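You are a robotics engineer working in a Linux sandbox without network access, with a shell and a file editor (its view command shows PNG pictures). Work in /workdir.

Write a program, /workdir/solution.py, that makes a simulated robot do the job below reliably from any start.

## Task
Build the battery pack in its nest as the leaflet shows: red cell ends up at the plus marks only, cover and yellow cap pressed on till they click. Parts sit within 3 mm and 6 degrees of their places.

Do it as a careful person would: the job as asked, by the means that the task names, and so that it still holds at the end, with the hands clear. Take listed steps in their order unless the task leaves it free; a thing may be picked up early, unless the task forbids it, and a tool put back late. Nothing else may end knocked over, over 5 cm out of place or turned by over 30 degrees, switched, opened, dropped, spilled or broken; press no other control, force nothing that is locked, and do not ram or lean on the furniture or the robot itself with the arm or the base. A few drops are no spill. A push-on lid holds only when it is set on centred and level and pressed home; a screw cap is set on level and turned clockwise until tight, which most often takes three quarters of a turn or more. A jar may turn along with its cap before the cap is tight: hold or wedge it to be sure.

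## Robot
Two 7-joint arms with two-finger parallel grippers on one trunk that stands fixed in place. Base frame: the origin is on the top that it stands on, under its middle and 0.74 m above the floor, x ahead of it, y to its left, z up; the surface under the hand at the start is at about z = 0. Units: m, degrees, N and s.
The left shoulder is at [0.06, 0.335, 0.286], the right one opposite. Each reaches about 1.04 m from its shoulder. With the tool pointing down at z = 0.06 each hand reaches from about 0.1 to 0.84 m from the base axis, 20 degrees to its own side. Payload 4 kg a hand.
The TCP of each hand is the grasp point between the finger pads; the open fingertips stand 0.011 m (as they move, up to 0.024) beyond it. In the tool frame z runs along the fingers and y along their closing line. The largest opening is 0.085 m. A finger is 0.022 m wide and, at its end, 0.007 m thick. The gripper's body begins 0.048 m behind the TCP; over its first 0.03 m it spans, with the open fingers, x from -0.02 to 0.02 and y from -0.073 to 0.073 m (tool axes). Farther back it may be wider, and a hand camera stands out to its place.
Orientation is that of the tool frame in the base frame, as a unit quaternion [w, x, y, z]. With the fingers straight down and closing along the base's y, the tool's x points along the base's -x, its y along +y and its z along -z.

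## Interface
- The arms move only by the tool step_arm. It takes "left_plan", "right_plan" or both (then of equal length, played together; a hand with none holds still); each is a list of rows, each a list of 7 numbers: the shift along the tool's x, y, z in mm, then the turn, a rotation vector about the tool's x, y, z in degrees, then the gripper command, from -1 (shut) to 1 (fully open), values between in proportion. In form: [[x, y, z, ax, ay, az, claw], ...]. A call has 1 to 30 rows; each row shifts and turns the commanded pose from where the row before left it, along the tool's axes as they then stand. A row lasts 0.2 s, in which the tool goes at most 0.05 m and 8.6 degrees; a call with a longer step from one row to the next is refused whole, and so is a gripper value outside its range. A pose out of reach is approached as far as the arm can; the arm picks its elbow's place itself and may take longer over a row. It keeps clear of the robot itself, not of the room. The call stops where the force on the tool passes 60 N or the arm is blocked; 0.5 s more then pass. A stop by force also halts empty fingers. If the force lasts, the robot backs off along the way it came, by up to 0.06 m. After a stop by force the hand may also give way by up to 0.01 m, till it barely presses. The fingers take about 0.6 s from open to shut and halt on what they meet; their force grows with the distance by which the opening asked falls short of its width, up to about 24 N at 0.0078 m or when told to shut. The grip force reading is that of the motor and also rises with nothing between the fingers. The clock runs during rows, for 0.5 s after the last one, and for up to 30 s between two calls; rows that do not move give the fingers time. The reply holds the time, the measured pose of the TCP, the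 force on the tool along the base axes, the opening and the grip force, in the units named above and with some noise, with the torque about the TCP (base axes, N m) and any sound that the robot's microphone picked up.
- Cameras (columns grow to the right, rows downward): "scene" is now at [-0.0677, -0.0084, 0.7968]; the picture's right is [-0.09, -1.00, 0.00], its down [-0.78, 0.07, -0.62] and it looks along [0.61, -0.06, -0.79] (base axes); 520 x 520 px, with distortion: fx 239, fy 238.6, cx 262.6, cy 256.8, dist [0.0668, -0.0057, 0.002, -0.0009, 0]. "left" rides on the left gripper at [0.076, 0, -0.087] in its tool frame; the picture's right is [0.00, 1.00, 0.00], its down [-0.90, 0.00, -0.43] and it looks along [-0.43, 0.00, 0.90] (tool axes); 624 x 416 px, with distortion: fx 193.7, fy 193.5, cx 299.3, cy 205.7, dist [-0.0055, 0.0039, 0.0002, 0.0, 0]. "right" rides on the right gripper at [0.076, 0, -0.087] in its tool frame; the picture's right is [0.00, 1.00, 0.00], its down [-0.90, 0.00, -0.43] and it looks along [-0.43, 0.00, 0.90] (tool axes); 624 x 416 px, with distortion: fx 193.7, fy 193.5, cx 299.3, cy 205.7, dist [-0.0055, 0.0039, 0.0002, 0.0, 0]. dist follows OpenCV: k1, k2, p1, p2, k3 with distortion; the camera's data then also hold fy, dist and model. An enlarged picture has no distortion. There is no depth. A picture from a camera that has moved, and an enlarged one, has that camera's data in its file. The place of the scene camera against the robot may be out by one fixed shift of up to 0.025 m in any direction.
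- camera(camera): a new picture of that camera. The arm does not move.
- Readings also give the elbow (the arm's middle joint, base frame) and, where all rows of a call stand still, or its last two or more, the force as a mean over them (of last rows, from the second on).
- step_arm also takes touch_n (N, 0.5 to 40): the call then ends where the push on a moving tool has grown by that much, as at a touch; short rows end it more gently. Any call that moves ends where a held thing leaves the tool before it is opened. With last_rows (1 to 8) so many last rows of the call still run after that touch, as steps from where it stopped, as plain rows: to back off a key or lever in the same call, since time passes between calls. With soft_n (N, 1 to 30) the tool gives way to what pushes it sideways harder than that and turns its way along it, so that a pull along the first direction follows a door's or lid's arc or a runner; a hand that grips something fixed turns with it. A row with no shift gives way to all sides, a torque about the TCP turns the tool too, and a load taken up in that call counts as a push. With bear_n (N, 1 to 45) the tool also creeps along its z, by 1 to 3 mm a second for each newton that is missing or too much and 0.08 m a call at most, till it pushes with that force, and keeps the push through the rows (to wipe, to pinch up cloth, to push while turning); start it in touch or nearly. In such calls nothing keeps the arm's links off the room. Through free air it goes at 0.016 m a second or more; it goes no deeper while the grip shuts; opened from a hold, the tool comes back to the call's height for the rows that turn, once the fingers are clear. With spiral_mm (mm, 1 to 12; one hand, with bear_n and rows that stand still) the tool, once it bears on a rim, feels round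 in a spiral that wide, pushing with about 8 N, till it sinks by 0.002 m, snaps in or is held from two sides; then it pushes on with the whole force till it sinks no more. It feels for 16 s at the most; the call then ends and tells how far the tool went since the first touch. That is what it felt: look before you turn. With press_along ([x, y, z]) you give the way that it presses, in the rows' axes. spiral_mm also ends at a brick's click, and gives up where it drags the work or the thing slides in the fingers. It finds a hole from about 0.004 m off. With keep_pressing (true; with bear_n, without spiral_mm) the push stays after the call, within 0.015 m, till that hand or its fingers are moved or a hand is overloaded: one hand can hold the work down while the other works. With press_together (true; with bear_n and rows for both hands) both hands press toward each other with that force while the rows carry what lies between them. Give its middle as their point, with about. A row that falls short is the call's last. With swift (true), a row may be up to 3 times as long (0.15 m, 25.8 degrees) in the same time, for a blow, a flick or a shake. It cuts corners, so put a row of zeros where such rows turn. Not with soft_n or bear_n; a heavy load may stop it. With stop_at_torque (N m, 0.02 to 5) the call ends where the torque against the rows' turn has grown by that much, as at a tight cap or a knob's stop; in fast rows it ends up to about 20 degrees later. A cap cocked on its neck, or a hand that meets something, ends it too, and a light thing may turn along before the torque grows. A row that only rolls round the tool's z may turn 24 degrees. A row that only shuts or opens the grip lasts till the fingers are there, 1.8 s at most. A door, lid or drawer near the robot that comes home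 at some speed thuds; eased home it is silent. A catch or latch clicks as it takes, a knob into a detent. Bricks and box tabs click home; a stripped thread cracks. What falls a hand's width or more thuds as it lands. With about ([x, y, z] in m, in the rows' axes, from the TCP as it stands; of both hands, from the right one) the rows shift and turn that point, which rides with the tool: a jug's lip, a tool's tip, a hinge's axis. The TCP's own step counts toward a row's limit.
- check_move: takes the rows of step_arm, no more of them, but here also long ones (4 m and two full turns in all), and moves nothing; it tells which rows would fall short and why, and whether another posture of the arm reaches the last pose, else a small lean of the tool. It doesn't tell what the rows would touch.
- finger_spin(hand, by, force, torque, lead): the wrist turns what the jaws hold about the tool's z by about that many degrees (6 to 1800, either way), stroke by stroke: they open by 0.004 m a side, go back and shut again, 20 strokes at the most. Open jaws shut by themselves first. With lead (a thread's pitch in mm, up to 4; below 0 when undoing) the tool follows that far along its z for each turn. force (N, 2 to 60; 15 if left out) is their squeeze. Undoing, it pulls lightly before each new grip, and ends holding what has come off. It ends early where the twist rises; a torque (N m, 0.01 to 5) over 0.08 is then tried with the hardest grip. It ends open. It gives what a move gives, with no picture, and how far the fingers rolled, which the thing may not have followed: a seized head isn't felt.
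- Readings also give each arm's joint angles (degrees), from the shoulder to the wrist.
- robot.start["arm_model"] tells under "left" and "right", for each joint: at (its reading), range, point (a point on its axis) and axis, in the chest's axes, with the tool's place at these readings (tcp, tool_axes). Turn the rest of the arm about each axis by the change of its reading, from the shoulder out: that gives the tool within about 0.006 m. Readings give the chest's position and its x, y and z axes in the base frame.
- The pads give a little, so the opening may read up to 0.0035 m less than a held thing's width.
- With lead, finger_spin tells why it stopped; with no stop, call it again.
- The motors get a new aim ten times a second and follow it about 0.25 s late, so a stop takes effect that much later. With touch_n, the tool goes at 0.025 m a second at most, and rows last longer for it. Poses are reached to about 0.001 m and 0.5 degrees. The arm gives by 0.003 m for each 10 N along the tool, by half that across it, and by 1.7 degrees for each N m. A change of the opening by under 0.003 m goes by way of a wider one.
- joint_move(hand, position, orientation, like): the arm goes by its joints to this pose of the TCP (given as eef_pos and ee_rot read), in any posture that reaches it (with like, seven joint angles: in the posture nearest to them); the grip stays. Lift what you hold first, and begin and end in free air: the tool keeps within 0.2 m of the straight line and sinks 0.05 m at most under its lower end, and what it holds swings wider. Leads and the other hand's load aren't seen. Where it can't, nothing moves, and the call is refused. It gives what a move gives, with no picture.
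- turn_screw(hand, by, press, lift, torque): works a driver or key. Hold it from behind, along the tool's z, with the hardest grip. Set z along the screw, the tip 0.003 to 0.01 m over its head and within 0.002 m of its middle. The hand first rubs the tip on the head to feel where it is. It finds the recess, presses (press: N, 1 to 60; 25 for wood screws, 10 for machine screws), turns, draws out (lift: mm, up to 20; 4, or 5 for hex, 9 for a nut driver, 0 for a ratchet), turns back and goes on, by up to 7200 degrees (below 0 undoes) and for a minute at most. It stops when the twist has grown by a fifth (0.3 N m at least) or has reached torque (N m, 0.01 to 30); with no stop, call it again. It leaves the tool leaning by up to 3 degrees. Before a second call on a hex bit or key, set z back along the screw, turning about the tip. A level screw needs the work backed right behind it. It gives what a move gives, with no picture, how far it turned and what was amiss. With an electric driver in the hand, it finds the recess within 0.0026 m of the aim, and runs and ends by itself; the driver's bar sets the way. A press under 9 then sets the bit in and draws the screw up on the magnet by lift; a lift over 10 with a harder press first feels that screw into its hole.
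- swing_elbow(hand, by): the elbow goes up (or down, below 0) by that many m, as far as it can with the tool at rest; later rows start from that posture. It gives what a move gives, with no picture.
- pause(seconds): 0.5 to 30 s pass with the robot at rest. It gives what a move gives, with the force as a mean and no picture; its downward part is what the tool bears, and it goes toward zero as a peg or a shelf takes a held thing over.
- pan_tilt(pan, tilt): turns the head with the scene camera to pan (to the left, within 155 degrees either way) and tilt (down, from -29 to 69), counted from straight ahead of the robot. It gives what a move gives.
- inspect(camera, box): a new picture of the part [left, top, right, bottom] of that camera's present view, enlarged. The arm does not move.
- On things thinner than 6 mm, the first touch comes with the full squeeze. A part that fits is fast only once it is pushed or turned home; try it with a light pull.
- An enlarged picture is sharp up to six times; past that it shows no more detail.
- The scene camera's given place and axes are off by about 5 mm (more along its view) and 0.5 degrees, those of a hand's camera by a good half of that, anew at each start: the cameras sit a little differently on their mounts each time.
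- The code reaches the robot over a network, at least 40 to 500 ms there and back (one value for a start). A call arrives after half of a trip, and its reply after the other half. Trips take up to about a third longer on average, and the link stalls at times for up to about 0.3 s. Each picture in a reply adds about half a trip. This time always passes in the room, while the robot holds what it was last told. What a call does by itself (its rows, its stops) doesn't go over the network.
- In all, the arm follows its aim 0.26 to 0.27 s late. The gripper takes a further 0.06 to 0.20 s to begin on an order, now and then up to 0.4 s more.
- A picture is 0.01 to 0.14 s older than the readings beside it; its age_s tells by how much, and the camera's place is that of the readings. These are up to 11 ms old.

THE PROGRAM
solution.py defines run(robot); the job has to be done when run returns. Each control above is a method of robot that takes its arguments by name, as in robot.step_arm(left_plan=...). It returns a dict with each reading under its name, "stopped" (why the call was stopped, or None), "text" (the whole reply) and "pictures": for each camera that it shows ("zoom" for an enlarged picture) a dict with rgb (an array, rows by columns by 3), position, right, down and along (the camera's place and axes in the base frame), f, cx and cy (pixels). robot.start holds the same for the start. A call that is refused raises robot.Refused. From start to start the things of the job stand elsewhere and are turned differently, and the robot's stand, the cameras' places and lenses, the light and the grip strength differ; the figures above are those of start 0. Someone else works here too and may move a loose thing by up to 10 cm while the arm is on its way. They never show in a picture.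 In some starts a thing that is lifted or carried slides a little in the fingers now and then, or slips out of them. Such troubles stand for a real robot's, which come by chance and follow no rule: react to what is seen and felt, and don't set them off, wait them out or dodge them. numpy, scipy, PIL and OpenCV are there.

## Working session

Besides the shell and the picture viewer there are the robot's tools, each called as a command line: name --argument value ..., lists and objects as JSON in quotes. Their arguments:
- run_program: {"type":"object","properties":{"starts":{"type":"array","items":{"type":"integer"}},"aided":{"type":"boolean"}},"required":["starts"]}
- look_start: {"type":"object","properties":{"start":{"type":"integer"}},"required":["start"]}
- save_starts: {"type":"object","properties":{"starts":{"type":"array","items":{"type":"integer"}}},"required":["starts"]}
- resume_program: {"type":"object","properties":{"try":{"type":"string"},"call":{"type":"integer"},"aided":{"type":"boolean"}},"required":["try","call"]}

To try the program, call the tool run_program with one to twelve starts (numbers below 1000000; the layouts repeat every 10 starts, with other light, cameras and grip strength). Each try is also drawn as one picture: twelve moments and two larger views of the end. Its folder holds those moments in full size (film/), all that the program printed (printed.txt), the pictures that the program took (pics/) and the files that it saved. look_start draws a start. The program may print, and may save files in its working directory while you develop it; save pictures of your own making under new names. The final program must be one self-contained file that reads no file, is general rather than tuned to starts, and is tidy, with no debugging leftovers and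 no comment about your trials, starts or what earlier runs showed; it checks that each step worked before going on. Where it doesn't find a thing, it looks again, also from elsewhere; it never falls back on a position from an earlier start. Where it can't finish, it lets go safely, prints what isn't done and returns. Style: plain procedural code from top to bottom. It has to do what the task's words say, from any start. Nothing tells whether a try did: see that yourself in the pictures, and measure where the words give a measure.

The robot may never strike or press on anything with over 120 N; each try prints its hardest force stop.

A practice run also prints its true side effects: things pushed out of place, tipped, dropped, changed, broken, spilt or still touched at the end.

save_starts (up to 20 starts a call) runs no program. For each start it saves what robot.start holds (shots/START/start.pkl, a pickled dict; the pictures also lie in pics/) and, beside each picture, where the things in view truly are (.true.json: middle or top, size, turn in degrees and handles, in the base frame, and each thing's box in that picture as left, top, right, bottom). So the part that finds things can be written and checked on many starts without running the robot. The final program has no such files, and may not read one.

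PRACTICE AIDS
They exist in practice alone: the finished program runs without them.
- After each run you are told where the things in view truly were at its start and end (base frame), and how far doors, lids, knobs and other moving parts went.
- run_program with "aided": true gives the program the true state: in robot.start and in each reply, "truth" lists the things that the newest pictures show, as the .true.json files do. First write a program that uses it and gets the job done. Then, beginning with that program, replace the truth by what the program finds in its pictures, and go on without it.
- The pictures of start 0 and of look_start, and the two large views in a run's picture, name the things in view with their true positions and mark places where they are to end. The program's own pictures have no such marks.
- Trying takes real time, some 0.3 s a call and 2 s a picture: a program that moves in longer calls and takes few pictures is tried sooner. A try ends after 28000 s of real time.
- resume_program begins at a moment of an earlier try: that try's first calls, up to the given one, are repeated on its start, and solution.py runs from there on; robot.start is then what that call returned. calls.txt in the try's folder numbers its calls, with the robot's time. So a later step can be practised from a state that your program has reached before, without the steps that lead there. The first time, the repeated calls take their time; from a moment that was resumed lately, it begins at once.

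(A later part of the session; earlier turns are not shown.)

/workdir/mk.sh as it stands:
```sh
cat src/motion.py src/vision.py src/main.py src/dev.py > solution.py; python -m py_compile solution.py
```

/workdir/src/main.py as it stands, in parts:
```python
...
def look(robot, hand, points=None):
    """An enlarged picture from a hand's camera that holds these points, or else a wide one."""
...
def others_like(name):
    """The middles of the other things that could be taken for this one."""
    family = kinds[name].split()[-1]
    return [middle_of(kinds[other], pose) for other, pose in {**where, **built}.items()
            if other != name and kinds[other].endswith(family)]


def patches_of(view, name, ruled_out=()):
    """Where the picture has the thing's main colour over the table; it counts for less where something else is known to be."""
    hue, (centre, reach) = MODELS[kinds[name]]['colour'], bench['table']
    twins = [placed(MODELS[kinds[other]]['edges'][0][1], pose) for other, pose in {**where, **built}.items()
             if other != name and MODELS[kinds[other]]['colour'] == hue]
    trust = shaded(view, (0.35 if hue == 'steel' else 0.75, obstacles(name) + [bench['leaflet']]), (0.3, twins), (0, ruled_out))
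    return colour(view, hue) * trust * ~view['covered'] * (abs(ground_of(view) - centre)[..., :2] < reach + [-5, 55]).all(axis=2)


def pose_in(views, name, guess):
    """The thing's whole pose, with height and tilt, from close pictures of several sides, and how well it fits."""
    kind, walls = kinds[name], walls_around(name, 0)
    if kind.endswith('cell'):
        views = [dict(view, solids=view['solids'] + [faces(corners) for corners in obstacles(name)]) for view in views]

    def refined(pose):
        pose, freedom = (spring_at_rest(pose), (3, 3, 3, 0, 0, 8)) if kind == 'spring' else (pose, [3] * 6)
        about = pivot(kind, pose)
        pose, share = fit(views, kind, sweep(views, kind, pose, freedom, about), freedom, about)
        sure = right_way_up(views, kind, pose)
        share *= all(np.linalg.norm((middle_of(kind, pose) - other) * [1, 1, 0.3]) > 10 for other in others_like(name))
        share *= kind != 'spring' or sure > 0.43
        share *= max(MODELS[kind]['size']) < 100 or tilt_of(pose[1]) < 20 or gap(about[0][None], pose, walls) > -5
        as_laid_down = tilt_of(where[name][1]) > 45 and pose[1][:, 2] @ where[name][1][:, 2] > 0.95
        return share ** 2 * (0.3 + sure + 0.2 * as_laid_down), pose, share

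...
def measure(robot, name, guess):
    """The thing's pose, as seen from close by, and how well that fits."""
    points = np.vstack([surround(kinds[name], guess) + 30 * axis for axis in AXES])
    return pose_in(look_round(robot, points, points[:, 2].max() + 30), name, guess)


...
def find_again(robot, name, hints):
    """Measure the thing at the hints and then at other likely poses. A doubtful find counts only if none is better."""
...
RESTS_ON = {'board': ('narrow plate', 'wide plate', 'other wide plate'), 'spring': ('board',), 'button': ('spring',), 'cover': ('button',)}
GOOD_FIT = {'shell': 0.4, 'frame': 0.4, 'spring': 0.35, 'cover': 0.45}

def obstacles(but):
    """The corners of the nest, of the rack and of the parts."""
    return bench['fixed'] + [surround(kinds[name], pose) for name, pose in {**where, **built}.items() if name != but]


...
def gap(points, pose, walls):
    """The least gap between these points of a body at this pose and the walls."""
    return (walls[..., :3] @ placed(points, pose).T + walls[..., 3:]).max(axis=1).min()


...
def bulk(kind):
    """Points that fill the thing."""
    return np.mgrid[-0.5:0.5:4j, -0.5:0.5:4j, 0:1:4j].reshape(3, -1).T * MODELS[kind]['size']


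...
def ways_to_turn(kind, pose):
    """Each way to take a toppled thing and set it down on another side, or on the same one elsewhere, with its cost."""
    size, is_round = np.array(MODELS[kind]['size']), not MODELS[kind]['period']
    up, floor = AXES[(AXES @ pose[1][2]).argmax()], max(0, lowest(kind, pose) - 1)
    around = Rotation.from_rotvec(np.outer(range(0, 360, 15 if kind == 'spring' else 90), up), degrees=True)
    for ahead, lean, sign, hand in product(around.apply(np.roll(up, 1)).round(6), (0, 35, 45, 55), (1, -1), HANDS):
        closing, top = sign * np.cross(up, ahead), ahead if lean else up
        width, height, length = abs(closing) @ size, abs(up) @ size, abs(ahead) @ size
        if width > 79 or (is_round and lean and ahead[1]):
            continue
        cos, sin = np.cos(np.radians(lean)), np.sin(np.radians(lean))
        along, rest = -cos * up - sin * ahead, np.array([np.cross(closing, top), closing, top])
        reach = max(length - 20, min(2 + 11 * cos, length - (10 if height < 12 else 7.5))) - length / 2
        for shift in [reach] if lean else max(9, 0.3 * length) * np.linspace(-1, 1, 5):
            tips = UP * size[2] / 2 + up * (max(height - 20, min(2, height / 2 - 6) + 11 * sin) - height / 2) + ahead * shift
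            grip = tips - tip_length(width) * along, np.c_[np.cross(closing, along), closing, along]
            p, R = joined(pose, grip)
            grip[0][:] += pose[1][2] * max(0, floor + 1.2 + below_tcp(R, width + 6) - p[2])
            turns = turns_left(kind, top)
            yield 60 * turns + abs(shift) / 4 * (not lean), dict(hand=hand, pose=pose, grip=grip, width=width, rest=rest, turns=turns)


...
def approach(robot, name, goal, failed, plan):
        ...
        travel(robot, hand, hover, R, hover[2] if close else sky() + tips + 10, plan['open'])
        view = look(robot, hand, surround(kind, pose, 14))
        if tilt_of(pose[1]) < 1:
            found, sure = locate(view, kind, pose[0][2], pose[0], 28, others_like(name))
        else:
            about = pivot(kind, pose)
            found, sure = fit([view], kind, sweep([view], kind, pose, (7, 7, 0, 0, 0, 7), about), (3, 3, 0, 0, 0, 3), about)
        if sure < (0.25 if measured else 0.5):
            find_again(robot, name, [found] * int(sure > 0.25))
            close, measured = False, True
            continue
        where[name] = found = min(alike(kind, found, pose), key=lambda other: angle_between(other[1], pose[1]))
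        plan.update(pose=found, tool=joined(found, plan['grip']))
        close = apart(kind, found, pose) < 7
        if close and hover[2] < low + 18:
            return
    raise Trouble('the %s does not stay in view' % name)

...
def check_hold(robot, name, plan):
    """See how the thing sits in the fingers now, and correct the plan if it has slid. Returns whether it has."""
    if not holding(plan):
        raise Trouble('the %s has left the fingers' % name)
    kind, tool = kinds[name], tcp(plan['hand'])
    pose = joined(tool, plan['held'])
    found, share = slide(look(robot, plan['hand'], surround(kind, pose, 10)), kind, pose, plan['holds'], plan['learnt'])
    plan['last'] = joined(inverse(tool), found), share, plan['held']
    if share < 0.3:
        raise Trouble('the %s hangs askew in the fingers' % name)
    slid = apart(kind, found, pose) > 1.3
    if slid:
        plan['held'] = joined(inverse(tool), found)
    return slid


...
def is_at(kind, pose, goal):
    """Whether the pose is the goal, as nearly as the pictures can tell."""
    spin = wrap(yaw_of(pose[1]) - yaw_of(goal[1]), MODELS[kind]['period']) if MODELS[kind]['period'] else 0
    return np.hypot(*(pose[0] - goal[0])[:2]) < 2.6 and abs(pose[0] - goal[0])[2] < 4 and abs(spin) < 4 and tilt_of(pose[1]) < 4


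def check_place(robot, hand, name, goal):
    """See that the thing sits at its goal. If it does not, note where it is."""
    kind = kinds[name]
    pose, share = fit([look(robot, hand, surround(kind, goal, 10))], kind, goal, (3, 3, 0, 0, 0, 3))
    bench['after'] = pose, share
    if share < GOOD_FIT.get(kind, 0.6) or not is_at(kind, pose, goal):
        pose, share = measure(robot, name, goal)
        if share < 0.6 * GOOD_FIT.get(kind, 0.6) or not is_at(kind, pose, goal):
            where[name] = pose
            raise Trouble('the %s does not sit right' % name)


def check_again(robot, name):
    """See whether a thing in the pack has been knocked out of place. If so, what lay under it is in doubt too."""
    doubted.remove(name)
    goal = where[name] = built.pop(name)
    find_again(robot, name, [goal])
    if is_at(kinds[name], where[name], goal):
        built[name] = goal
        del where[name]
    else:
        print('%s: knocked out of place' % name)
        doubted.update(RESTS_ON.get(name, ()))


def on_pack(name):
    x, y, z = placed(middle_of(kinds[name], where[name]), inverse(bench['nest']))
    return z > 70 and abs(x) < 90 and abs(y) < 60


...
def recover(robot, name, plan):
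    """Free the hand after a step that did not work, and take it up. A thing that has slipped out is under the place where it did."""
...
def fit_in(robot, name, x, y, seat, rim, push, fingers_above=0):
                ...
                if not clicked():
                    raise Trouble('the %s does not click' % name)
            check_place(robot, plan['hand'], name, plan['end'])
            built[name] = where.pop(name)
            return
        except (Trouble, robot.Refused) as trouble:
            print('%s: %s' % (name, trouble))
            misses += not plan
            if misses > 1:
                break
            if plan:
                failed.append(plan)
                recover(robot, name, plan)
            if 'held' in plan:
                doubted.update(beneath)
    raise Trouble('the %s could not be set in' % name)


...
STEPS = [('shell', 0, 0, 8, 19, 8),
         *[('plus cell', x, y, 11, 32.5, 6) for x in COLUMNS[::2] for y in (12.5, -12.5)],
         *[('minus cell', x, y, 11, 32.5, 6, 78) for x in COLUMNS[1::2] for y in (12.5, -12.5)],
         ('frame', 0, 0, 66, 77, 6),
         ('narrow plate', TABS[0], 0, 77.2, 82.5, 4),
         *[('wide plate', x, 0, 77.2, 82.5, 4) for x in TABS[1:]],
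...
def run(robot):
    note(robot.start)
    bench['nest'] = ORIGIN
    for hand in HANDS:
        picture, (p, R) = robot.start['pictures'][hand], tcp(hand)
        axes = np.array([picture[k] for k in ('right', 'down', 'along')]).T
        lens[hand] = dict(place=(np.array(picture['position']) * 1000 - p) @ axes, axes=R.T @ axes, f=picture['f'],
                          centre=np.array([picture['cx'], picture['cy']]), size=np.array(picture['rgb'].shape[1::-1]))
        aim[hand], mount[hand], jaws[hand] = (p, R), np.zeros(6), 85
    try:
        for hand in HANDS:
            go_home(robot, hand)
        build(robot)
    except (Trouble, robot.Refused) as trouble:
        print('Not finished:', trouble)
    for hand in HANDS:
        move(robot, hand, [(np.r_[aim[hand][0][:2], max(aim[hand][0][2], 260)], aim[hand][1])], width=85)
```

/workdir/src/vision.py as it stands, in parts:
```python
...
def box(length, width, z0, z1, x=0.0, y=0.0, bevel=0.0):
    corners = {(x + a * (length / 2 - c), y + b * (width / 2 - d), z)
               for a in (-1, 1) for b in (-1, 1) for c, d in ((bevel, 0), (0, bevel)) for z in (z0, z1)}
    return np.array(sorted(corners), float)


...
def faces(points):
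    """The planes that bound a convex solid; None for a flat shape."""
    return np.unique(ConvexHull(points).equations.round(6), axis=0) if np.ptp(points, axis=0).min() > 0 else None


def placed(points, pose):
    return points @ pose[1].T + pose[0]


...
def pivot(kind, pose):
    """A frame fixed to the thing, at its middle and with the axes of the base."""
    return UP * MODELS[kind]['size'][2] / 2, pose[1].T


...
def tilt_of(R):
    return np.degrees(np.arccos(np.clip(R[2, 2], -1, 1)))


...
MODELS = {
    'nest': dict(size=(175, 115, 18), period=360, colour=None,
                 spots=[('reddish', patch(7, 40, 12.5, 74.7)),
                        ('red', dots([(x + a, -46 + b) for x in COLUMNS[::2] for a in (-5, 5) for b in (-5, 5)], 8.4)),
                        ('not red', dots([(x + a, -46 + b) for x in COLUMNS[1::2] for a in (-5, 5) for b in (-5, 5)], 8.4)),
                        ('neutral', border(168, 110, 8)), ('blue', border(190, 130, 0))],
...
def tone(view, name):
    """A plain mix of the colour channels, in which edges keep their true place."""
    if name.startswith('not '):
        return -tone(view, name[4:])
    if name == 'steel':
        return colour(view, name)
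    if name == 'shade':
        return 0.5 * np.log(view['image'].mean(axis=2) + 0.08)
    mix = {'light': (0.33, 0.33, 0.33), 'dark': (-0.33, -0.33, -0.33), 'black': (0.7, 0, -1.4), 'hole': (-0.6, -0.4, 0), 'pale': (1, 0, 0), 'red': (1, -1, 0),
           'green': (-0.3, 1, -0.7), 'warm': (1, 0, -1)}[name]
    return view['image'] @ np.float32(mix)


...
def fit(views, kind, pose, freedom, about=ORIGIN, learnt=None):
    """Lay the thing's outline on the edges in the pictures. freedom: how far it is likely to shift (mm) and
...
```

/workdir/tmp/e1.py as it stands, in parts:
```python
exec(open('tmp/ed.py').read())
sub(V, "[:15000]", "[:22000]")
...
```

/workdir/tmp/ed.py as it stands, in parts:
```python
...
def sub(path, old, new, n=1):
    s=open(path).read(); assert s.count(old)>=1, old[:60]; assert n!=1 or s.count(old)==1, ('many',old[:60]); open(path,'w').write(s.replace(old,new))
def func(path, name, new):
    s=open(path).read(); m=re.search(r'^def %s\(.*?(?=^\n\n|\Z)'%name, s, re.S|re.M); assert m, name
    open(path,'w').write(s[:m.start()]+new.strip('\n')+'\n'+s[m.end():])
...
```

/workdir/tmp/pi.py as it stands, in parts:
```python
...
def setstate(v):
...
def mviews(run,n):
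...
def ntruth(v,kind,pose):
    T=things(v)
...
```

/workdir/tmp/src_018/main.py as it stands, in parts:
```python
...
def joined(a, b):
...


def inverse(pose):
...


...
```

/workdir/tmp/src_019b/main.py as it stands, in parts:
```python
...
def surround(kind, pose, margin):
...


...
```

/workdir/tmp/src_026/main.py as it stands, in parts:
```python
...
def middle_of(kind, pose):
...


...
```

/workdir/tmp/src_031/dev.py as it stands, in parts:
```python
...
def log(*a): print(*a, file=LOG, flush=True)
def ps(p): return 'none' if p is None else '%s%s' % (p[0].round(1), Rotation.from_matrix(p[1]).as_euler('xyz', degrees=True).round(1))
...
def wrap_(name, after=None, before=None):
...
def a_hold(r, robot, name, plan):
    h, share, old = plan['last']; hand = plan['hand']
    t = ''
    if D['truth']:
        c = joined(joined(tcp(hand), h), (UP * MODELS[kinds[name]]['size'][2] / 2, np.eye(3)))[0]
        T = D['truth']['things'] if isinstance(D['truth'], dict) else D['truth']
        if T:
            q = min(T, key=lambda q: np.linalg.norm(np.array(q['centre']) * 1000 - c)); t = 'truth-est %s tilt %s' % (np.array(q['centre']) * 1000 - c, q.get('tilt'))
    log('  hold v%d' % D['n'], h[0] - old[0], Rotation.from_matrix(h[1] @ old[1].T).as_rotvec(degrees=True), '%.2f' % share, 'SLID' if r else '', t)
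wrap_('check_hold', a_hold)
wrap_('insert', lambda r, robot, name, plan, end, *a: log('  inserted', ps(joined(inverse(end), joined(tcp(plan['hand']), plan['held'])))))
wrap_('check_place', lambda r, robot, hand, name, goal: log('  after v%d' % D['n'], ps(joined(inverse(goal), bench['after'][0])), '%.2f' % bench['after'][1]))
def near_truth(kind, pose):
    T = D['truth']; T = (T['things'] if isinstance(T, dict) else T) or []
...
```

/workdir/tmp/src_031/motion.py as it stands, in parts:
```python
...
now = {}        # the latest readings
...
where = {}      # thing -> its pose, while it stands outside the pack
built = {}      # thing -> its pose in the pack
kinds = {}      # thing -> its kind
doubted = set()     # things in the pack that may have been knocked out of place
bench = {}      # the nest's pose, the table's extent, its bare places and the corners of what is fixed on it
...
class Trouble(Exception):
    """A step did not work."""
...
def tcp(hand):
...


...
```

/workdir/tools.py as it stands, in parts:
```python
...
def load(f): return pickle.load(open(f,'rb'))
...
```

View /workdir/tmp/m.png

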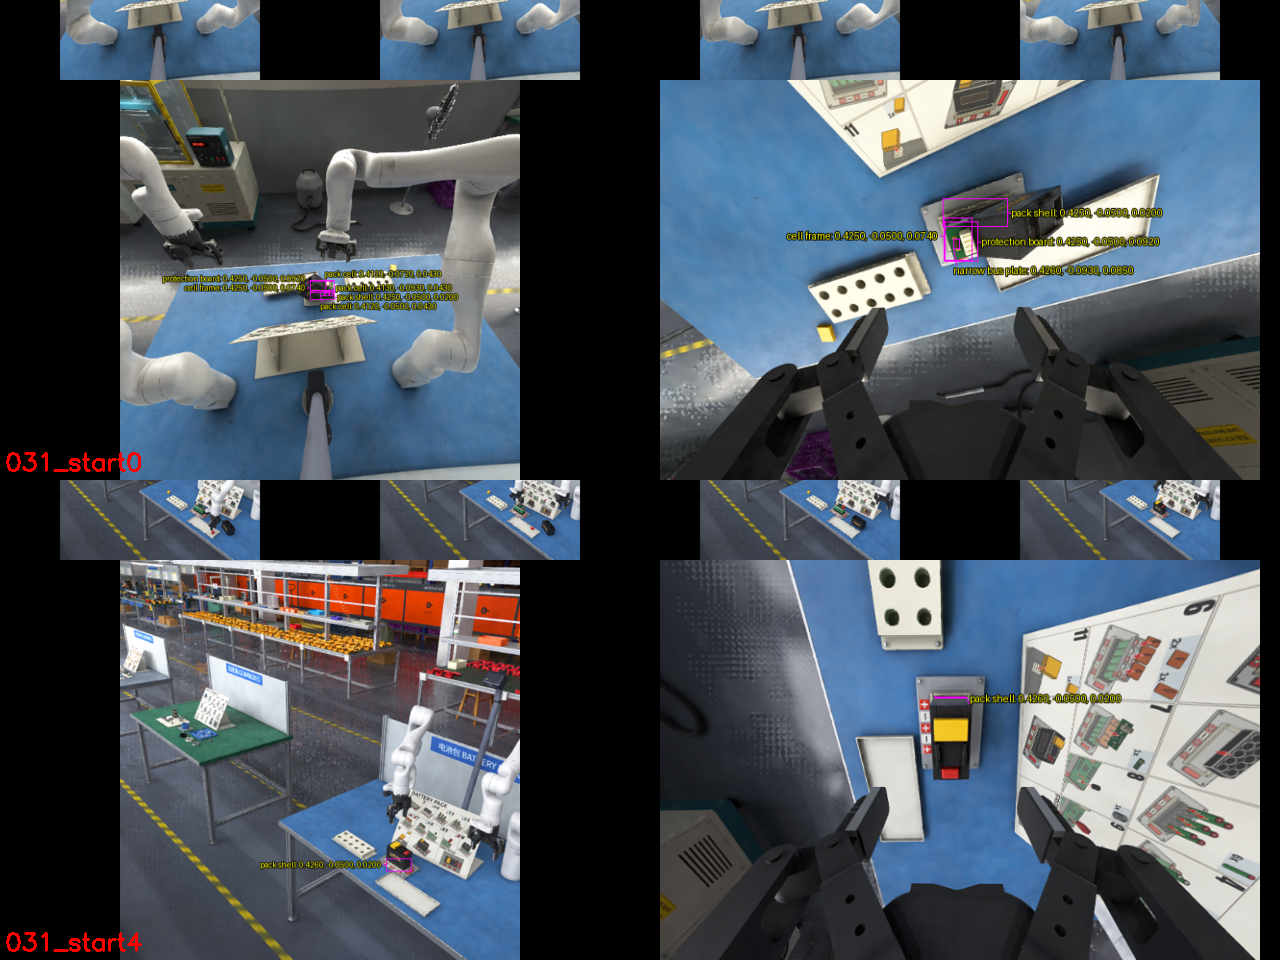

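```bash
cd /workdir && cat > tmp/e2.py <<'EOF'
exec(open('tmp/ed.py').read())
sub(A, """             if other != name and MODELS[kinds[other]]['colour'] == hue]
""", """             if other != name and MODELS[kinds[other]]['colour'] == hue]
    twins += [placed(points, bench['nest']) for shade, points in MODELS['nest']['edges'] if shade == hue]
""")
sub(A, '''def pose_in(views, name, guess):
    """The thing's whole pose, with height and tilt, from close pictures of several sides, and how well it fits."""
    kind, walls = kinds[name], walls_around(name, 0)
''', '''def is_possible(name, pose):
    """Whether there is room for the thing at this pose."""
    kind = kinds[name]
    middle, size = pivot(kind, pose)[0][None], MODELS[kind]['size']
    if any(np.linalg.norm((placed(middle, pose) - other) * [1, 1, 0.3]) < 10 for other in others_like(name)):
        return False
    if kind in ('spring', 'button'):
        return gap(middle, pose, walls_of(bench['fixed'], 0)) > min(size) / 2 - 3.5
    return max(size) < 100 or tilt_of(pose[1]) < 20 or gap(middle, pose, walls_around(name, 0)) > -5


def pose_in(views, name, guess):
    """The thing's whole pose, with height and tilt, from close pictures of several sides, and how well it fits."""
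    kind = kinds[name]
''')
sub(A, """        share *= all(np.linalg.norm((middle_of(kind, pose) - other) * [1, 1, 0.3]) > 10 for other in others_like(name))
        share *= kind != 'spring' or sure > 0.43
        share *= max(MODELS[kind]['size']) < 100 or tilt_of(pose[1]) < 20 or gap(about[0][None], pose, walls) > -5
""", """        share *= is_possible(name, pose) and (kind != 'spring' or sure > 0.43)
""")
func(A, 'walls_around', '''def walls_of(solids, table):
    """The planes that bound each solid and the room under it, and the table's top at this height."""
    planes = [faces(np.vstack([corners, corners * [1, 1, 0]])) for corners in solids]
    return np.array([np.resize(each, (20, 4)) for each in planes + [[0, 0, 1, -table]]])


def walls_around(name, table):
    return walls_of(obstacles(name) + [bench['leaflet']], table)
''')
sub(A, "if width > 79 or (is_round and lean and ahead[1]):", "if width > 79 or (lean and ahead[1] and (is_round or kind == 'button')):")
func(A, 'on_pack', '''def on_pack(name):
    """Whether the thing lies on the pack or leans against it."""
    return gap(bulk(kinds[name]), joined(inverse(bench['nest']), where[name]), faces(box(113, 56, 70, 104))[None]) < 20
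''')
func(A, 'check_place', '''def sits_at(robot, name, goal):
    """Whether the thing is at its goal, as seen from four sides. Notes where it seems to be."""
    where[name], share = measure(robot, name, goal)
    return share > 0.6 * GOOD_FIT.get(kinds[name], 0.6) and is_at(kinds[name], where[name], goal)


def check_place(robot, hand, name, goal):
    """See that the thing sits at its goal; if one picture leaves a doubt, take more."""
    kind = kinds[name]
    pose, share = fit([look(robot, hand, surround(kind, goal, 10))], kind, goal, (3, 3, 0, 0, 0, 3))
    if not (share > GOOD_FIT.get(kind, 0.6) and is_at(kind, pose, goal) or sits_at(robot, name, goal)):
        raise Trouble('the %s does not sit right' % name)
''')
func(A, 'check_again', '''def check_again(robot, name):
    """See whether a thing in the pack has been knocked out of place. If so, what lay under it is in doubt too."""
    doubted.remove(name)
    goal = where[name] = built.pop(name)
    if sits_at(robot, name, goal):
        built[name] = goal
        del where[name]
    else:
        print('%s: knocked out of place' % name)
        doubted.update(RESTS_ON.get(name, ()))
        find_again(robot, name, [where[name]])
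''')
sub(A, """            find_again(robot, name, [found] * int(sure > 0.25))
""", """            plan.clear()
            find_again(robot, name, [found] * int(sure > 0.25))
""")
sub(A, "            if misses > 1:\n", "            if misses > 1:\n")
sub(A, "    plan['last'] = joined(inverse(tool), found), share, plan['held']\n", "")
EOF
python tmp/e2.py; cat tmp/ed.py; grep -n "def fit_in" -A52 src/main.py | tail -20
```

```text
import re
def sub(path, old, new, n=1):
    s=open(path).read(); assert s.count(old)>=1, old[:60]; assert n!=1 or s.count(old)==1, ('many',old[:60]); open(path,'w').write(s.replace(old,new))
def func(path, name, new):
    s=open(path).read(); m=re.search(r'^def %s\(.*?(?=^\n\n|\Z)'%name, s, re.S|re.M); assert m, name
    open(path,'w').write(s[:m.start()]+new.strip('\n')+'\n'+s[m.end():])
M,V,A='src/motion.py','src/vision.py','src/main.py'
733-                if not clicked():
734-                    raise Trouble('the %s does not click' % name)
735-            check_place(robot, plan['hand'], name, plan['end'])
736-            built[name] = where.pop(name)
737-            return
738-        except (Trouble, robot.Refused) as trouble:
739-            print('%s: %s' % (name, trouble))
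740-            misses += not plan
741-            if misses > 1:
742-                break
743-            if plan:
744-                failed.append(plan)
745-                recover(robot, name, plan)
746-            if 'held' in plan:
747-                doubted.update(beneath)
748-    raise Trouble('the %s could not be set in' % name)
749-
750-
751-# ---------------------------------------------------------------- the job
752-
```

```bash
cd /workdir && cat > tmp/e3.py <<'EOF'
exec(open('tmp/ed.py').read())
sub(A, "            built[name] = where.pop(name)\n            return", "            built[name] = goal\n            del where[name]\n            return")
sub(A, "            if misses > 1:\n                break\n            if plan:\n                failed.append(plan)\n                recover(robot, name, plan)\n            if 'held' in plan:\n                doubted.update(beneath)\n",
 "            if plan:\n                failed.append(plan)\n                recover(robot, name, plan)\n            if 'held' in plan:\n                doubted.update(beneath)\n            if misses > 1 or now['clock'] > PATIENCE:\n                break\n")
sub(A, "GOOD_FIT = {", "PATIENCE = 4500     # seconds after which a step that fails is not tried again\nGOOD_FIT = {")
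D='src/dev.py'
sub(D, "    h, share, old = plan['last']; hand = plan['hand']\n", "    hand = plan['hand']; inv = inverse(tcp(hand)); h, share, old = joined(inv, D['slide'][0]), D['slide'][1], joined(inv, D['slide'][2])\n")
sub(D, "wrap_('check_hold', a_hold)", "wrap_('check_hold', a_hold)\nwrap_('slide', lambda r, view, kind, pose, *a: D.update(slide=(*r, pose)))")
sub(D, "wrap_('check_place', lambda r, robot, hand, name, goal: log('  after v%d' % D['n'], ps(joined(inverse(goal), bench['after'][0])), '%.2f' % bench['after'][1]))\n", "")
EOF
python tmp/e3.py && sh mk.sh && cat tmp/reg.py && cat fd3.py | head -30
```

```text
exec(open('tmp/pi.py').read())
part=int(sys.argv[1]); tag=sys.argv[2]
if len(sys.argv)>3: exec(sys.argv[3])
F=sorted(glob.glob('runs/02[6-9]*/m*.pkl')+glob.glob('runs/030*/m*.pkl')); sel=[]; last=None
for f in F:
    name,g,r=pickle.load(open(f,'rb')); run=f.split('/')[1]
    key=(run,name,tuple((g[0]/6).round()))
    if key==last or (run=='029_start4' and name=='cap') or (run=='030_start4') or (run=='029_start2' and name=='frame'): continue
    last=key; t=tilt_of(r[0][1]); hard=min(abs(t-a) for a in (0,90,180))>8 or r[1]<.45
    far=np.linalg.norm(g[0]-r[0][0])>12
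    if hard or far: sel.append(f)
out={}
for f in sel[part::2]:
    run,n=f.split('/')[1],int(f[-7:-4]); V,name,g,r=mviews(run,n); t=time.time()
    p,s=pose_in(V,name,g); out[f]=(name,kinds[name],p,s,r,time.time()-t)
    pickle.dump(out,open('tmp/reg_%s_%d.pkl'%(tag,part),'wb'))
print(len(sel),'done')
exec(open('off.py').read())
import os
RUNS=[r for r in sorted(os.listdir('runs')) if r[:3]>='018']
def data(kind,which=('hover','ref','hold'),limit=8):
    out=[]
    for run in RUNS:
        hs=[h for h in holds(run) if h['kind']==kind][:1]
        for h in hs:
            a,held=nominal(run,h)
            if 'hover' in which: out.append((lv(run,h['ref']-1),h['pose']))
            if 'ref' in which: out.append((a,joined(a['tool'],held)))
            if 'hold' in which and h['views']:
                b=lv(run,h['views'][0]); out.append((b,joined(b['tool'],held)))
    return out
def dims(kind,f,par,D,spans=(1.5,1,.7),lim=(4,4,0,0,0,3)):
    keys=list(par); x=np.array([par[k] for k in keys],float); D=list(D)
    def setm(x): MODELS[kind]['edges']=f(**dict(zip(keys,x)))
    for span in spans:
        setm(x); base=MODELS[kind]['edges']
        D=[(v,fit([v],kind,sweep([v],kind,p,lim) if span==spans[0] else p,lim)[0]) for v,p in D]
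        # per piece edges, with marks as barycentric combos
        E=[]
        for v,p in D:
            e=edges_near(v,kind,p,span); n=len(e); 
            idx=[];W=[]
            for m in e[:,:3]:
                best=None
                for i,(nm,P) in enumerate(base):
                    if nm is None: continue
                    A=P[:,None];B=P[None]; d=B-A; L=(d*d).sum(-1)+1e-9; t=(((m-A)*d).sum(-1)/L).clip(0,1); r=np.linalg.norm(A+t[...,None]*d-m,axis=-1)
```

```bash
cd /workdir && cat > tmp/reg2.py <<'EOF'
exec(open('tmp/pi.py').read())
part=int(sys.argv[1])
F=sorted(glob.glob('runs/02[7-9]*/m*.pkl')+glob.glob('runs/030*/m*.pkl')+glob.glob('runs/031_start[1-5]/m*.pkl')+glob.glob('runs/031_start0/m[12]??.pkl')); sel=[]; last=None
for f in F:
    name,g,r=pickle.load(open(f,'rb')); run=f.split('/')[1]
    if name not in ('spring','button') or r[1]<0.25: continue
    n=int(f[-7:-4]); v=lv(run,n); setstate(v)
    if part==0:
        m=pivot(name,r[0])[0][None]; g_=gap(m,r[0],walls_of(bench['fixed'],0))
        if g_<min(MODELS[name]['size'])/2-1.5: print(f[5:],name,ps(r[0]),'%.2f'%r[1],'gap %.1f'%g_,is_possible(name,r[0]),ntruth(v,name,r[0]))
EOF
timeout 500 python tmp/reg2.py 0 | sed 's/-0\. /0 /g; s/  */ /g' | cut -c1-150
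```

```text
031_start0/m133.pkl button [470. -0.8 17.1] [107.4 -9.1 -1.1] 0.41 gap 6.0 True 
031_start0/m141.pkl button [478. -96.1 -7.9] [ 84.1 -19.7 -88.9] 0.94 gap -7.0 False 
031_start0/m171.pkl spring [579.4 234. 6.4] [173.4 -90. 0. ] 0.44 gap -2.2 False 
031_start0/m202.pkl spring [579.1 230. 6.9] [174.9 -90. 0. ] 0.43 gap -2.2 False 
031_start0/m209.pkl spring [590.2 231.3 4.8] [ -3.9 -90. 0. ] 0.40 gap -1.2 False 
031_start0/m217.pkl spring [590.5 235.9 4.3] [ -7.4 -90. 0. ] 0.42 gap -1.2 False 
031_start0/m221.pkl spring [590.4 231.7 4.4] [ -4.8 -90. 0. ] 0.38 gap -1.4 False 
031_start0/m225.pkl spring [589.5 232.9 10.9] [ -5.9 -90. 0. ] 0.34 gap -0.3 False 
031_start0/m229.pkl spring [590.3 233.4 4. ] [ 1.7 -90. 0. ] 0.35 gap -1.2 False 
031_start0/m237.pkl spring [591.8 250.5 5.7] [ -4.5 -90. 0. ] 0.41 gap -1.3 False 
031_start0/m241.pkl spring [591.4 247.5 5. ] [ -5.4 -90. 0. ] 0.38 gap -1.2 False 
031_start0/m245.pkl spring [592. 260.5 3.6] [ -5.3 -90. 0. ] 0.37 gap -0.7 False 
031_start0/m249.pkl spring [590.2 244.6 10.2] [ -1. -90. 0.] 0.38 gap -0.2 False 
031_start0/m259.pkl spring [592.1 263. 4.1] [ -2.6 -90. 0. ] 0.43 gap -0.7 False 
031_start0/m265.pkl spring [578.8 255.3 6.6] [159.8 -90. 0. ] 0.52 gap 0.3 False 
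031_start2/m103.pkl button [431.9 25.1 16.1] [175.1 -7.6 90.9] 0.50 gap -4.8 False 
031_start3/m164.pkl button [432.8 21.1 27.7] [178.1 -7.9 88.9] 0.43 gap 6.0 True 
031_start4/m197.pkl button [442.2 22.6 15.9] [ 94.7 8.2 -90.1] 0.61 gap 2.4 False 
031_start4/m205.pkl button [471.1 -40.7 -0.8] [ -92.8 0.7 -179.6] 0.61 gap -1.3 False 
031_start4/m209.pkl button [477.7 -96.3 -9.3] [ 82.4 -23.4 -87.3] 1.00 gap -8.2 False 
031_start4/m222.pkl button [463.3 -44.7 11.4] [174.8 -70.8 5.4] 0.50 gap 0.0 False 
031_start4/m226.pkl button [473.8 -96.6 -2.7] [ -1.9 12.8 180. ] 0.64 gap -2.3 False 
031_start4/m230.pkl button [460.4 -45.1 -5.4] [100. -24.1 84.4] 0.79 gap -6.9 False 
031_start4/m239.pkl button [471. -84. 0.] [-100.5 -0.5 179.7] 0.81 gap -1.6 False 
031_start4/m245.pkl button [469.3 -83. 0.9] [-104.2 -13. -179.8] 0.73 gap -1.2 False 
031_start4/m251.pkl button [469.3 -82.1 1.6] [-107.8 -12.2 -177.3] 0.77 gap -1.1 False 
031_start4/m257.pkl button [468.7 -81.7 2.4] [-110.6 -14.9 -174.7] 0.81 gap -0.7 False 
031_start4/m263.pkl button [468.3 -81.3 2.5] [-111. -16.7 -173.6] 0.72 gap -0.6 False 
031_start4/m269.pkl button [467.7 -81.4 2.5] [-112. -22.5 -171.7] 0.83 gap -0.6 False 
031_start4/m280.pkl button [473.7 -45.8 -2.6] [ -0.7 -13. -0.5] 0.76 gap -2.2 False 
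031_start4/m284.pkl button [ 470.5 -100.5 20. ] [ 171.4 3.6 -178. ] 0.40 gap 2.7 False 
031_start4/m288.pkl button [473.3 -95.4 -3.5] [ -8. 11.5 179.4] 0.59 gap -3.1 False 
031_start5/m130.pkl button [414.9 127.1 -0.6] [ 0.5 -6.5 89.9] 0.60 gap -4.4 False 
031_start5/m138.pkl button [462.1 6.1 7.1] [-92.7 11.5 -88.7] 0.51 gap -1.7 False 
031_start5/m142.pkl button [479.2 50.7 -1.9] [ 86.1 6.3 -90.9] 0.73 gap -1.3 False 
031_start5/m152.pkl button [478.9 50.3 -2.5] [ 85.2 5.4 -90.6] 0.68 gap -1.8 False 
031_start5/m160.pkl button [473.8 53.6 -2.7] [ 2.1 13. 179.6] 0.84 gap -2.4 False 
031_start5/m164.pkl button [467.8 2.6 -1.8] [-1.4 15.7 -1.3] 0.74 gap -1.5 False 
031_start5/m168.pkl button [470.8 38.4 1. ] [-109.4 1.4 -2.5] 0.72 gap -2.0 False 
031_start5/m177.pkl button [461.7 8.5 0.2] [-93.3 11.1 -90.3] 0.72 gap -0.3 False 
031_start5/m186.pkl button [471.2 17.6 -0.6] [105.5 0.3 -3.6] 0.69 gap -3.1 False 
031_start5/m192.pkl button [470.9 17.4 0.2] [105.2 -0.4 -2.7] 0.62 gap -2.2 False 
031_start5/m200.pkl button [462.4 4.5 -0.7] [90.8 13.4 90.4] 0.75 gap -0.8 False 
031_start5/m209.pkl button [470.8 40.6 -0.8] [-92.7 -0.6 0. ] 0.69 gap -1.2 False 
031_start5/m219.pkl button [462.2 4.9 -1.1] [-91.3 -11.6 -89.8] 0.78 gap -1.3 False 
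031_start5/m228.pkl button [470.9 40.8 -1.2] [ 91.7 -0.7 -179.9] 0.64 gap -1.4 False 
031_start5/m232.pkl button [462.2 5.3 -1.2] [90.8 9.4 90.1] 0.77 gap -1.3 False 
031_start5/m241.pkl button [461.9 4.7 -0.3] [-92.5 -14.3 -89.8] 0.68 gap -0.7 False 
031_start5/m245.pkl button [473.1 3.8 -3. ] [ -4.4 10.3 -179.7] 0.62 gap -2.6 False 
031_start5/m249.pkl button [462.4 55.6 12.1] [147.8 -87.3 32.5] 0.59 gap 3.4 False <sys>:0: UserWarning: Gimbal lock detected. Setting third angle to zero since it is not possible to uniquely determine all angles.
```

```bash
cd /workdir && cat > tmp/reg3.py <<'EOF'
exec(open('tmp/pi.py').read())
import warnings; warnings.simplefilter('ignore')
L=[('031_start4',n) for n in (197,205,209,230,239,280,292,300,307,333)]+[('031_start5',n) for n in (130,138,142,160,257,264)]+[('031_start0',n) for n in (133,141,171,209)]+[('031_start3',164),('031_start2',103),('031_start2',111),('031_start2',127)]
for run,n in L[int(sys.argv[1])::2]:
    V,name,g,r=mviews(run,n); t=time.time(); p,s=pose_in(V,name,g)
    print(run,n,name,'was',ps(r[0]),'%.2f'%r[1],'now',ps(p),'%.2f'%s,'%.0fs'%(time.time()-t),flush=True)
EOF
(timeout 400 python tmp/reg3.py 0 > tmp/o0 & timeout 400 python tmp/reg3.py 1 > tmp/o1; wait); cat tmp/o0 tmp/o1 | sort | sed 's/-0\. /0 /g; s/  */ /g'
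```

```text
031_start0 133 button was [470. -0.8 17.1] [107.4 -9.1 -1.1] 0.41 now [472.1 -0.3 20.1] [108.6 -10.5 -7.4] 0.31 3s
031_start0 141 button was [478. -96.1 -7.9] [ 84.1 -19.7 -88.9] 0.94 now [471.6 -57. 21.9] [100.2 -6. 179.3] 0.49 3s
031_start0 171 spring was [579.4 234. 6.4] [173.4 -90. 0. ] 0.44 now [590.5 225.6 6.9] [ -4.8 -90. 0. ] 0.00 4s
031_start0 209 spring was [590.2 231.3 4.8] [ -3.9 -90. 0. ] 0.40 now [591. 241.3 4.7] [ -3.1 -90. 0. ] 0.00 4s
031_start2 103 button was [431.9 25.1 16.1] [175.1 -7.6 90.9] 0.50 now [426.3 21.2 26.6] [156.8 7.2 -88.9] 0.38 3s
031_start2 111 button was [424.2 118.9 18. ] [-179.5 -0.2 93.3] 0.97 now [424.2 118.9 18. ] [-179.5 -0.2 93.3] 0.97 4s
031_start2 127 button was [596.1 12.7 8.2] [-11.3 -89.1 102.9] 0.90 now [596.1 12.7 8.2] [-11.3 -89.1 102.9] 0.90 4s
031_start3 164 button was [432.8 21.1 27.7] [178.1 -7.9 88.9] 0.43 now [508.7 -9.5 61.1] [138.1 -2.7 -88.3] 0.24 3s
031_start4 197 button was [442.2 22.6 15.9] [ 94.7 8.2 -90.1] 0.61 now [424.9 21.2 25.2] [-144.1 8.1 -89.9] 0.50 3s
031_start4 205 button was [471.1 -40.7 -0.8] [ -92.8 0.7 -179.6] 0.61 now [479.9 -46.7 15.7] [-87.5 13.4 90.5] 0.36 3s
031_start4 209 button was [477.7 -96.3 -9.3] [ 82.4 -23.4 -87.3] 1.00 now [471.8 -97.2 22.1] [109.3 -6.4 179. ] 0.41 3s
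031_start4 230 button was [460.4 -45.1 -5.4] [100. -24.1 84.4] 0.79 now [481.1 -53.8 18.2] [ 97.5 17.3 -90.1] 0.37 4s
031_start4 239 button was [471. -84. 0.] [-100.5 -0.5 179.7] 0.81 now [462.3 -90.5 15. ] [-99.6 -17. -89.7] 0.37 3s
031_start4 280 button was [473.7 -45.8 -2.6] [ -0.7 -13. -0.5] 0.76 now [465.3 -46.3 17.6] [111.5 22.8 98. ] 0.26 3s
031_start4 292 button was [472.2 -56.9 19. ] [ 98.2 -5.5 179.9] 0.50 now [460.7 -50. 19.1] [111. 11.5 92.8] 0.42 3s
031_start4 300 button was [504.9 176.7 12.1] [ -25.5 -88.9 -156.4] 0.72 now [504.9 176.7 12.1] [ -25.5 -88.9 -156.4] 0.72 4s
031_start4 307 button was [553.1 310.5 0.4] [ 0. 0. 88.4] 0.94 now [553.1 310.5 0.4] [ 0. 0. 88.4] 0.94 4s
031_start4 333 button was [423. -8.4 87.2] [ 0. 0. 93.5] 0.96 now [423. -8.4 87.2] [ 0. 0. 93.5] 0.96 4s
031_start5 130 button was [414.9 127.1 -0.6] [ 0.5 -6.5 89.9] 0.60 now [419.9 123.2 11.7] [ 0.2 -13.5 90.2] 0.45 3s
031_start5 138 button was [462.1 6.1 7.1] [-92.7 11.5 -88.7] 0.51 now [461.9 52.1 17.3] [92.1 21.4 97.8] 0.28 3s
031_start5 142 button was [479.2 50.7 -1.9] [ 86.1 6.3 -90.9] 0.73 now [480.4 49.4 16.9] [ 87.9 -6.2 -90.9] 0.38 3s
031_start5 160 button was [473.8 53.6 -2.7] [ 2.1 13. 179.6] 0.84 now [462.3 53.1 16.2] [92. 25.4 93.6] 0.42 3s
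031_start5 257 button was [469.9 271.9 18.5] [-179.9 -0.1 -113.8] 0.94 now [469.9 271.9 18.5] [-179.9 -0.1 -113.8] 0.94 4s
031_start5 264 button was [551.7 25. 17.8] [-179.7 -0.1 0.1] 0.97 now [551.7 25. 17.8] [-179.7 -0.1 0.1] 0.97 4s
```

```bash
cd /workdir && cat > tmp/e4.py <<'EOF'
exec(open('tmp/ed.py').read())
sub(A, "'spring': 0.35, 'cover': 0.45}", "'spring': 0.35, 'button': 0.65, 'cover': 0.45}     # the share of an outline that shows as a rule")
sub(A, "        print('Not finished:', trouble)\n", "        print('Not finished: %s. Still to be set in: %s.' % (trouble, ', '.join(step[0] for step in STEPS[len(built):])))\n")
sub(V, """    mix = {'light': (0.33, 0.33, 0.33), 'dark': (-0.33, -0.33, -0.33), 'black': (0.7, 0, -1.4), 'hole': (-0.6, -0.4, 0), 'pale': (1, 0, 0), 'red': (1, -1, 0),
           'green': (-0.3, 1, -0.7), 'warm': (1, 0, -1)}[name]""", """    mix = {'light': (0.33, 0.33, 0.33), 'dark': (-0.33, -0.33, -0.33), 'black': (0.7, 0, -1.4), 'hole': (-0.6, -0.4, 0),
           'pale': (1, 0, 0), 'red': (1, -1, 0), 'green': (-0.3, 1, -0.7), 'warm': (1, 0, -1)}[name]""")
EOF
python tmp/e4.py; echo 'cat src/motion.py src/vision.py src/main.py > solution.py; python -m py_compile solution.py' > mkf.sh; sh mkf.sh; python -m pyflakes solution.py 2>&1 | head; python - <<'EOF'
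import ast,re
s=open('/workdir/solution.py').read(); t=ast.parse(s)
names=[n.name for n in t.body if isinstance(n,ast.FunctionDef)]+[x.id for n in t.body if isinstance(n,ast.Assign) for tt in n.targets for x in ast.walk(tt) if isinstance(x,ast.Name)]
print([n for n in names if len(re.findall(r'\b%s\b'%n,s))<2], len(s.split('\n')), max(map(len,s.split('\n'))))
import builtins
glob=set(names)|{a.asname or a.name for n in t.body if isinstance(n,(ast.Import,ast.ImportFrom)) for a in n.names}|set(dir(builtins))|{'Trouble'}
for f in t.body:
    if isinstance(f,ast.FunctionDef):
        loc={x.id for x in ast.walk(f) if isinstance(x,ast.Name) and isinstance(x.ctx,ast.Store)}|{a.arg for a in ast.walk(f) if isinstance(a,ast.arg)}|{x.name for x in ast.walk(f) if isinstance(x,(ast.FunctionDef,ast.ExceptHandler))}
        used={x.id for x in ast.walk(f) if isinstance(x,ast.Name) and isinstance(x.ctx,ast.Load)}
        if used-loc-glob: print(f.name,'undefined',used-loc-glob)
        if loc-used-{f.name,'_'}: print(f.name,'unused',loc-used-{f.name,'_'})
EOF
rm -rf tmp/src_032; cp -r src tmp/src_032
```

```text
python3.13: No module named pyflakes
[] 1679 139
recover unused {None}
```

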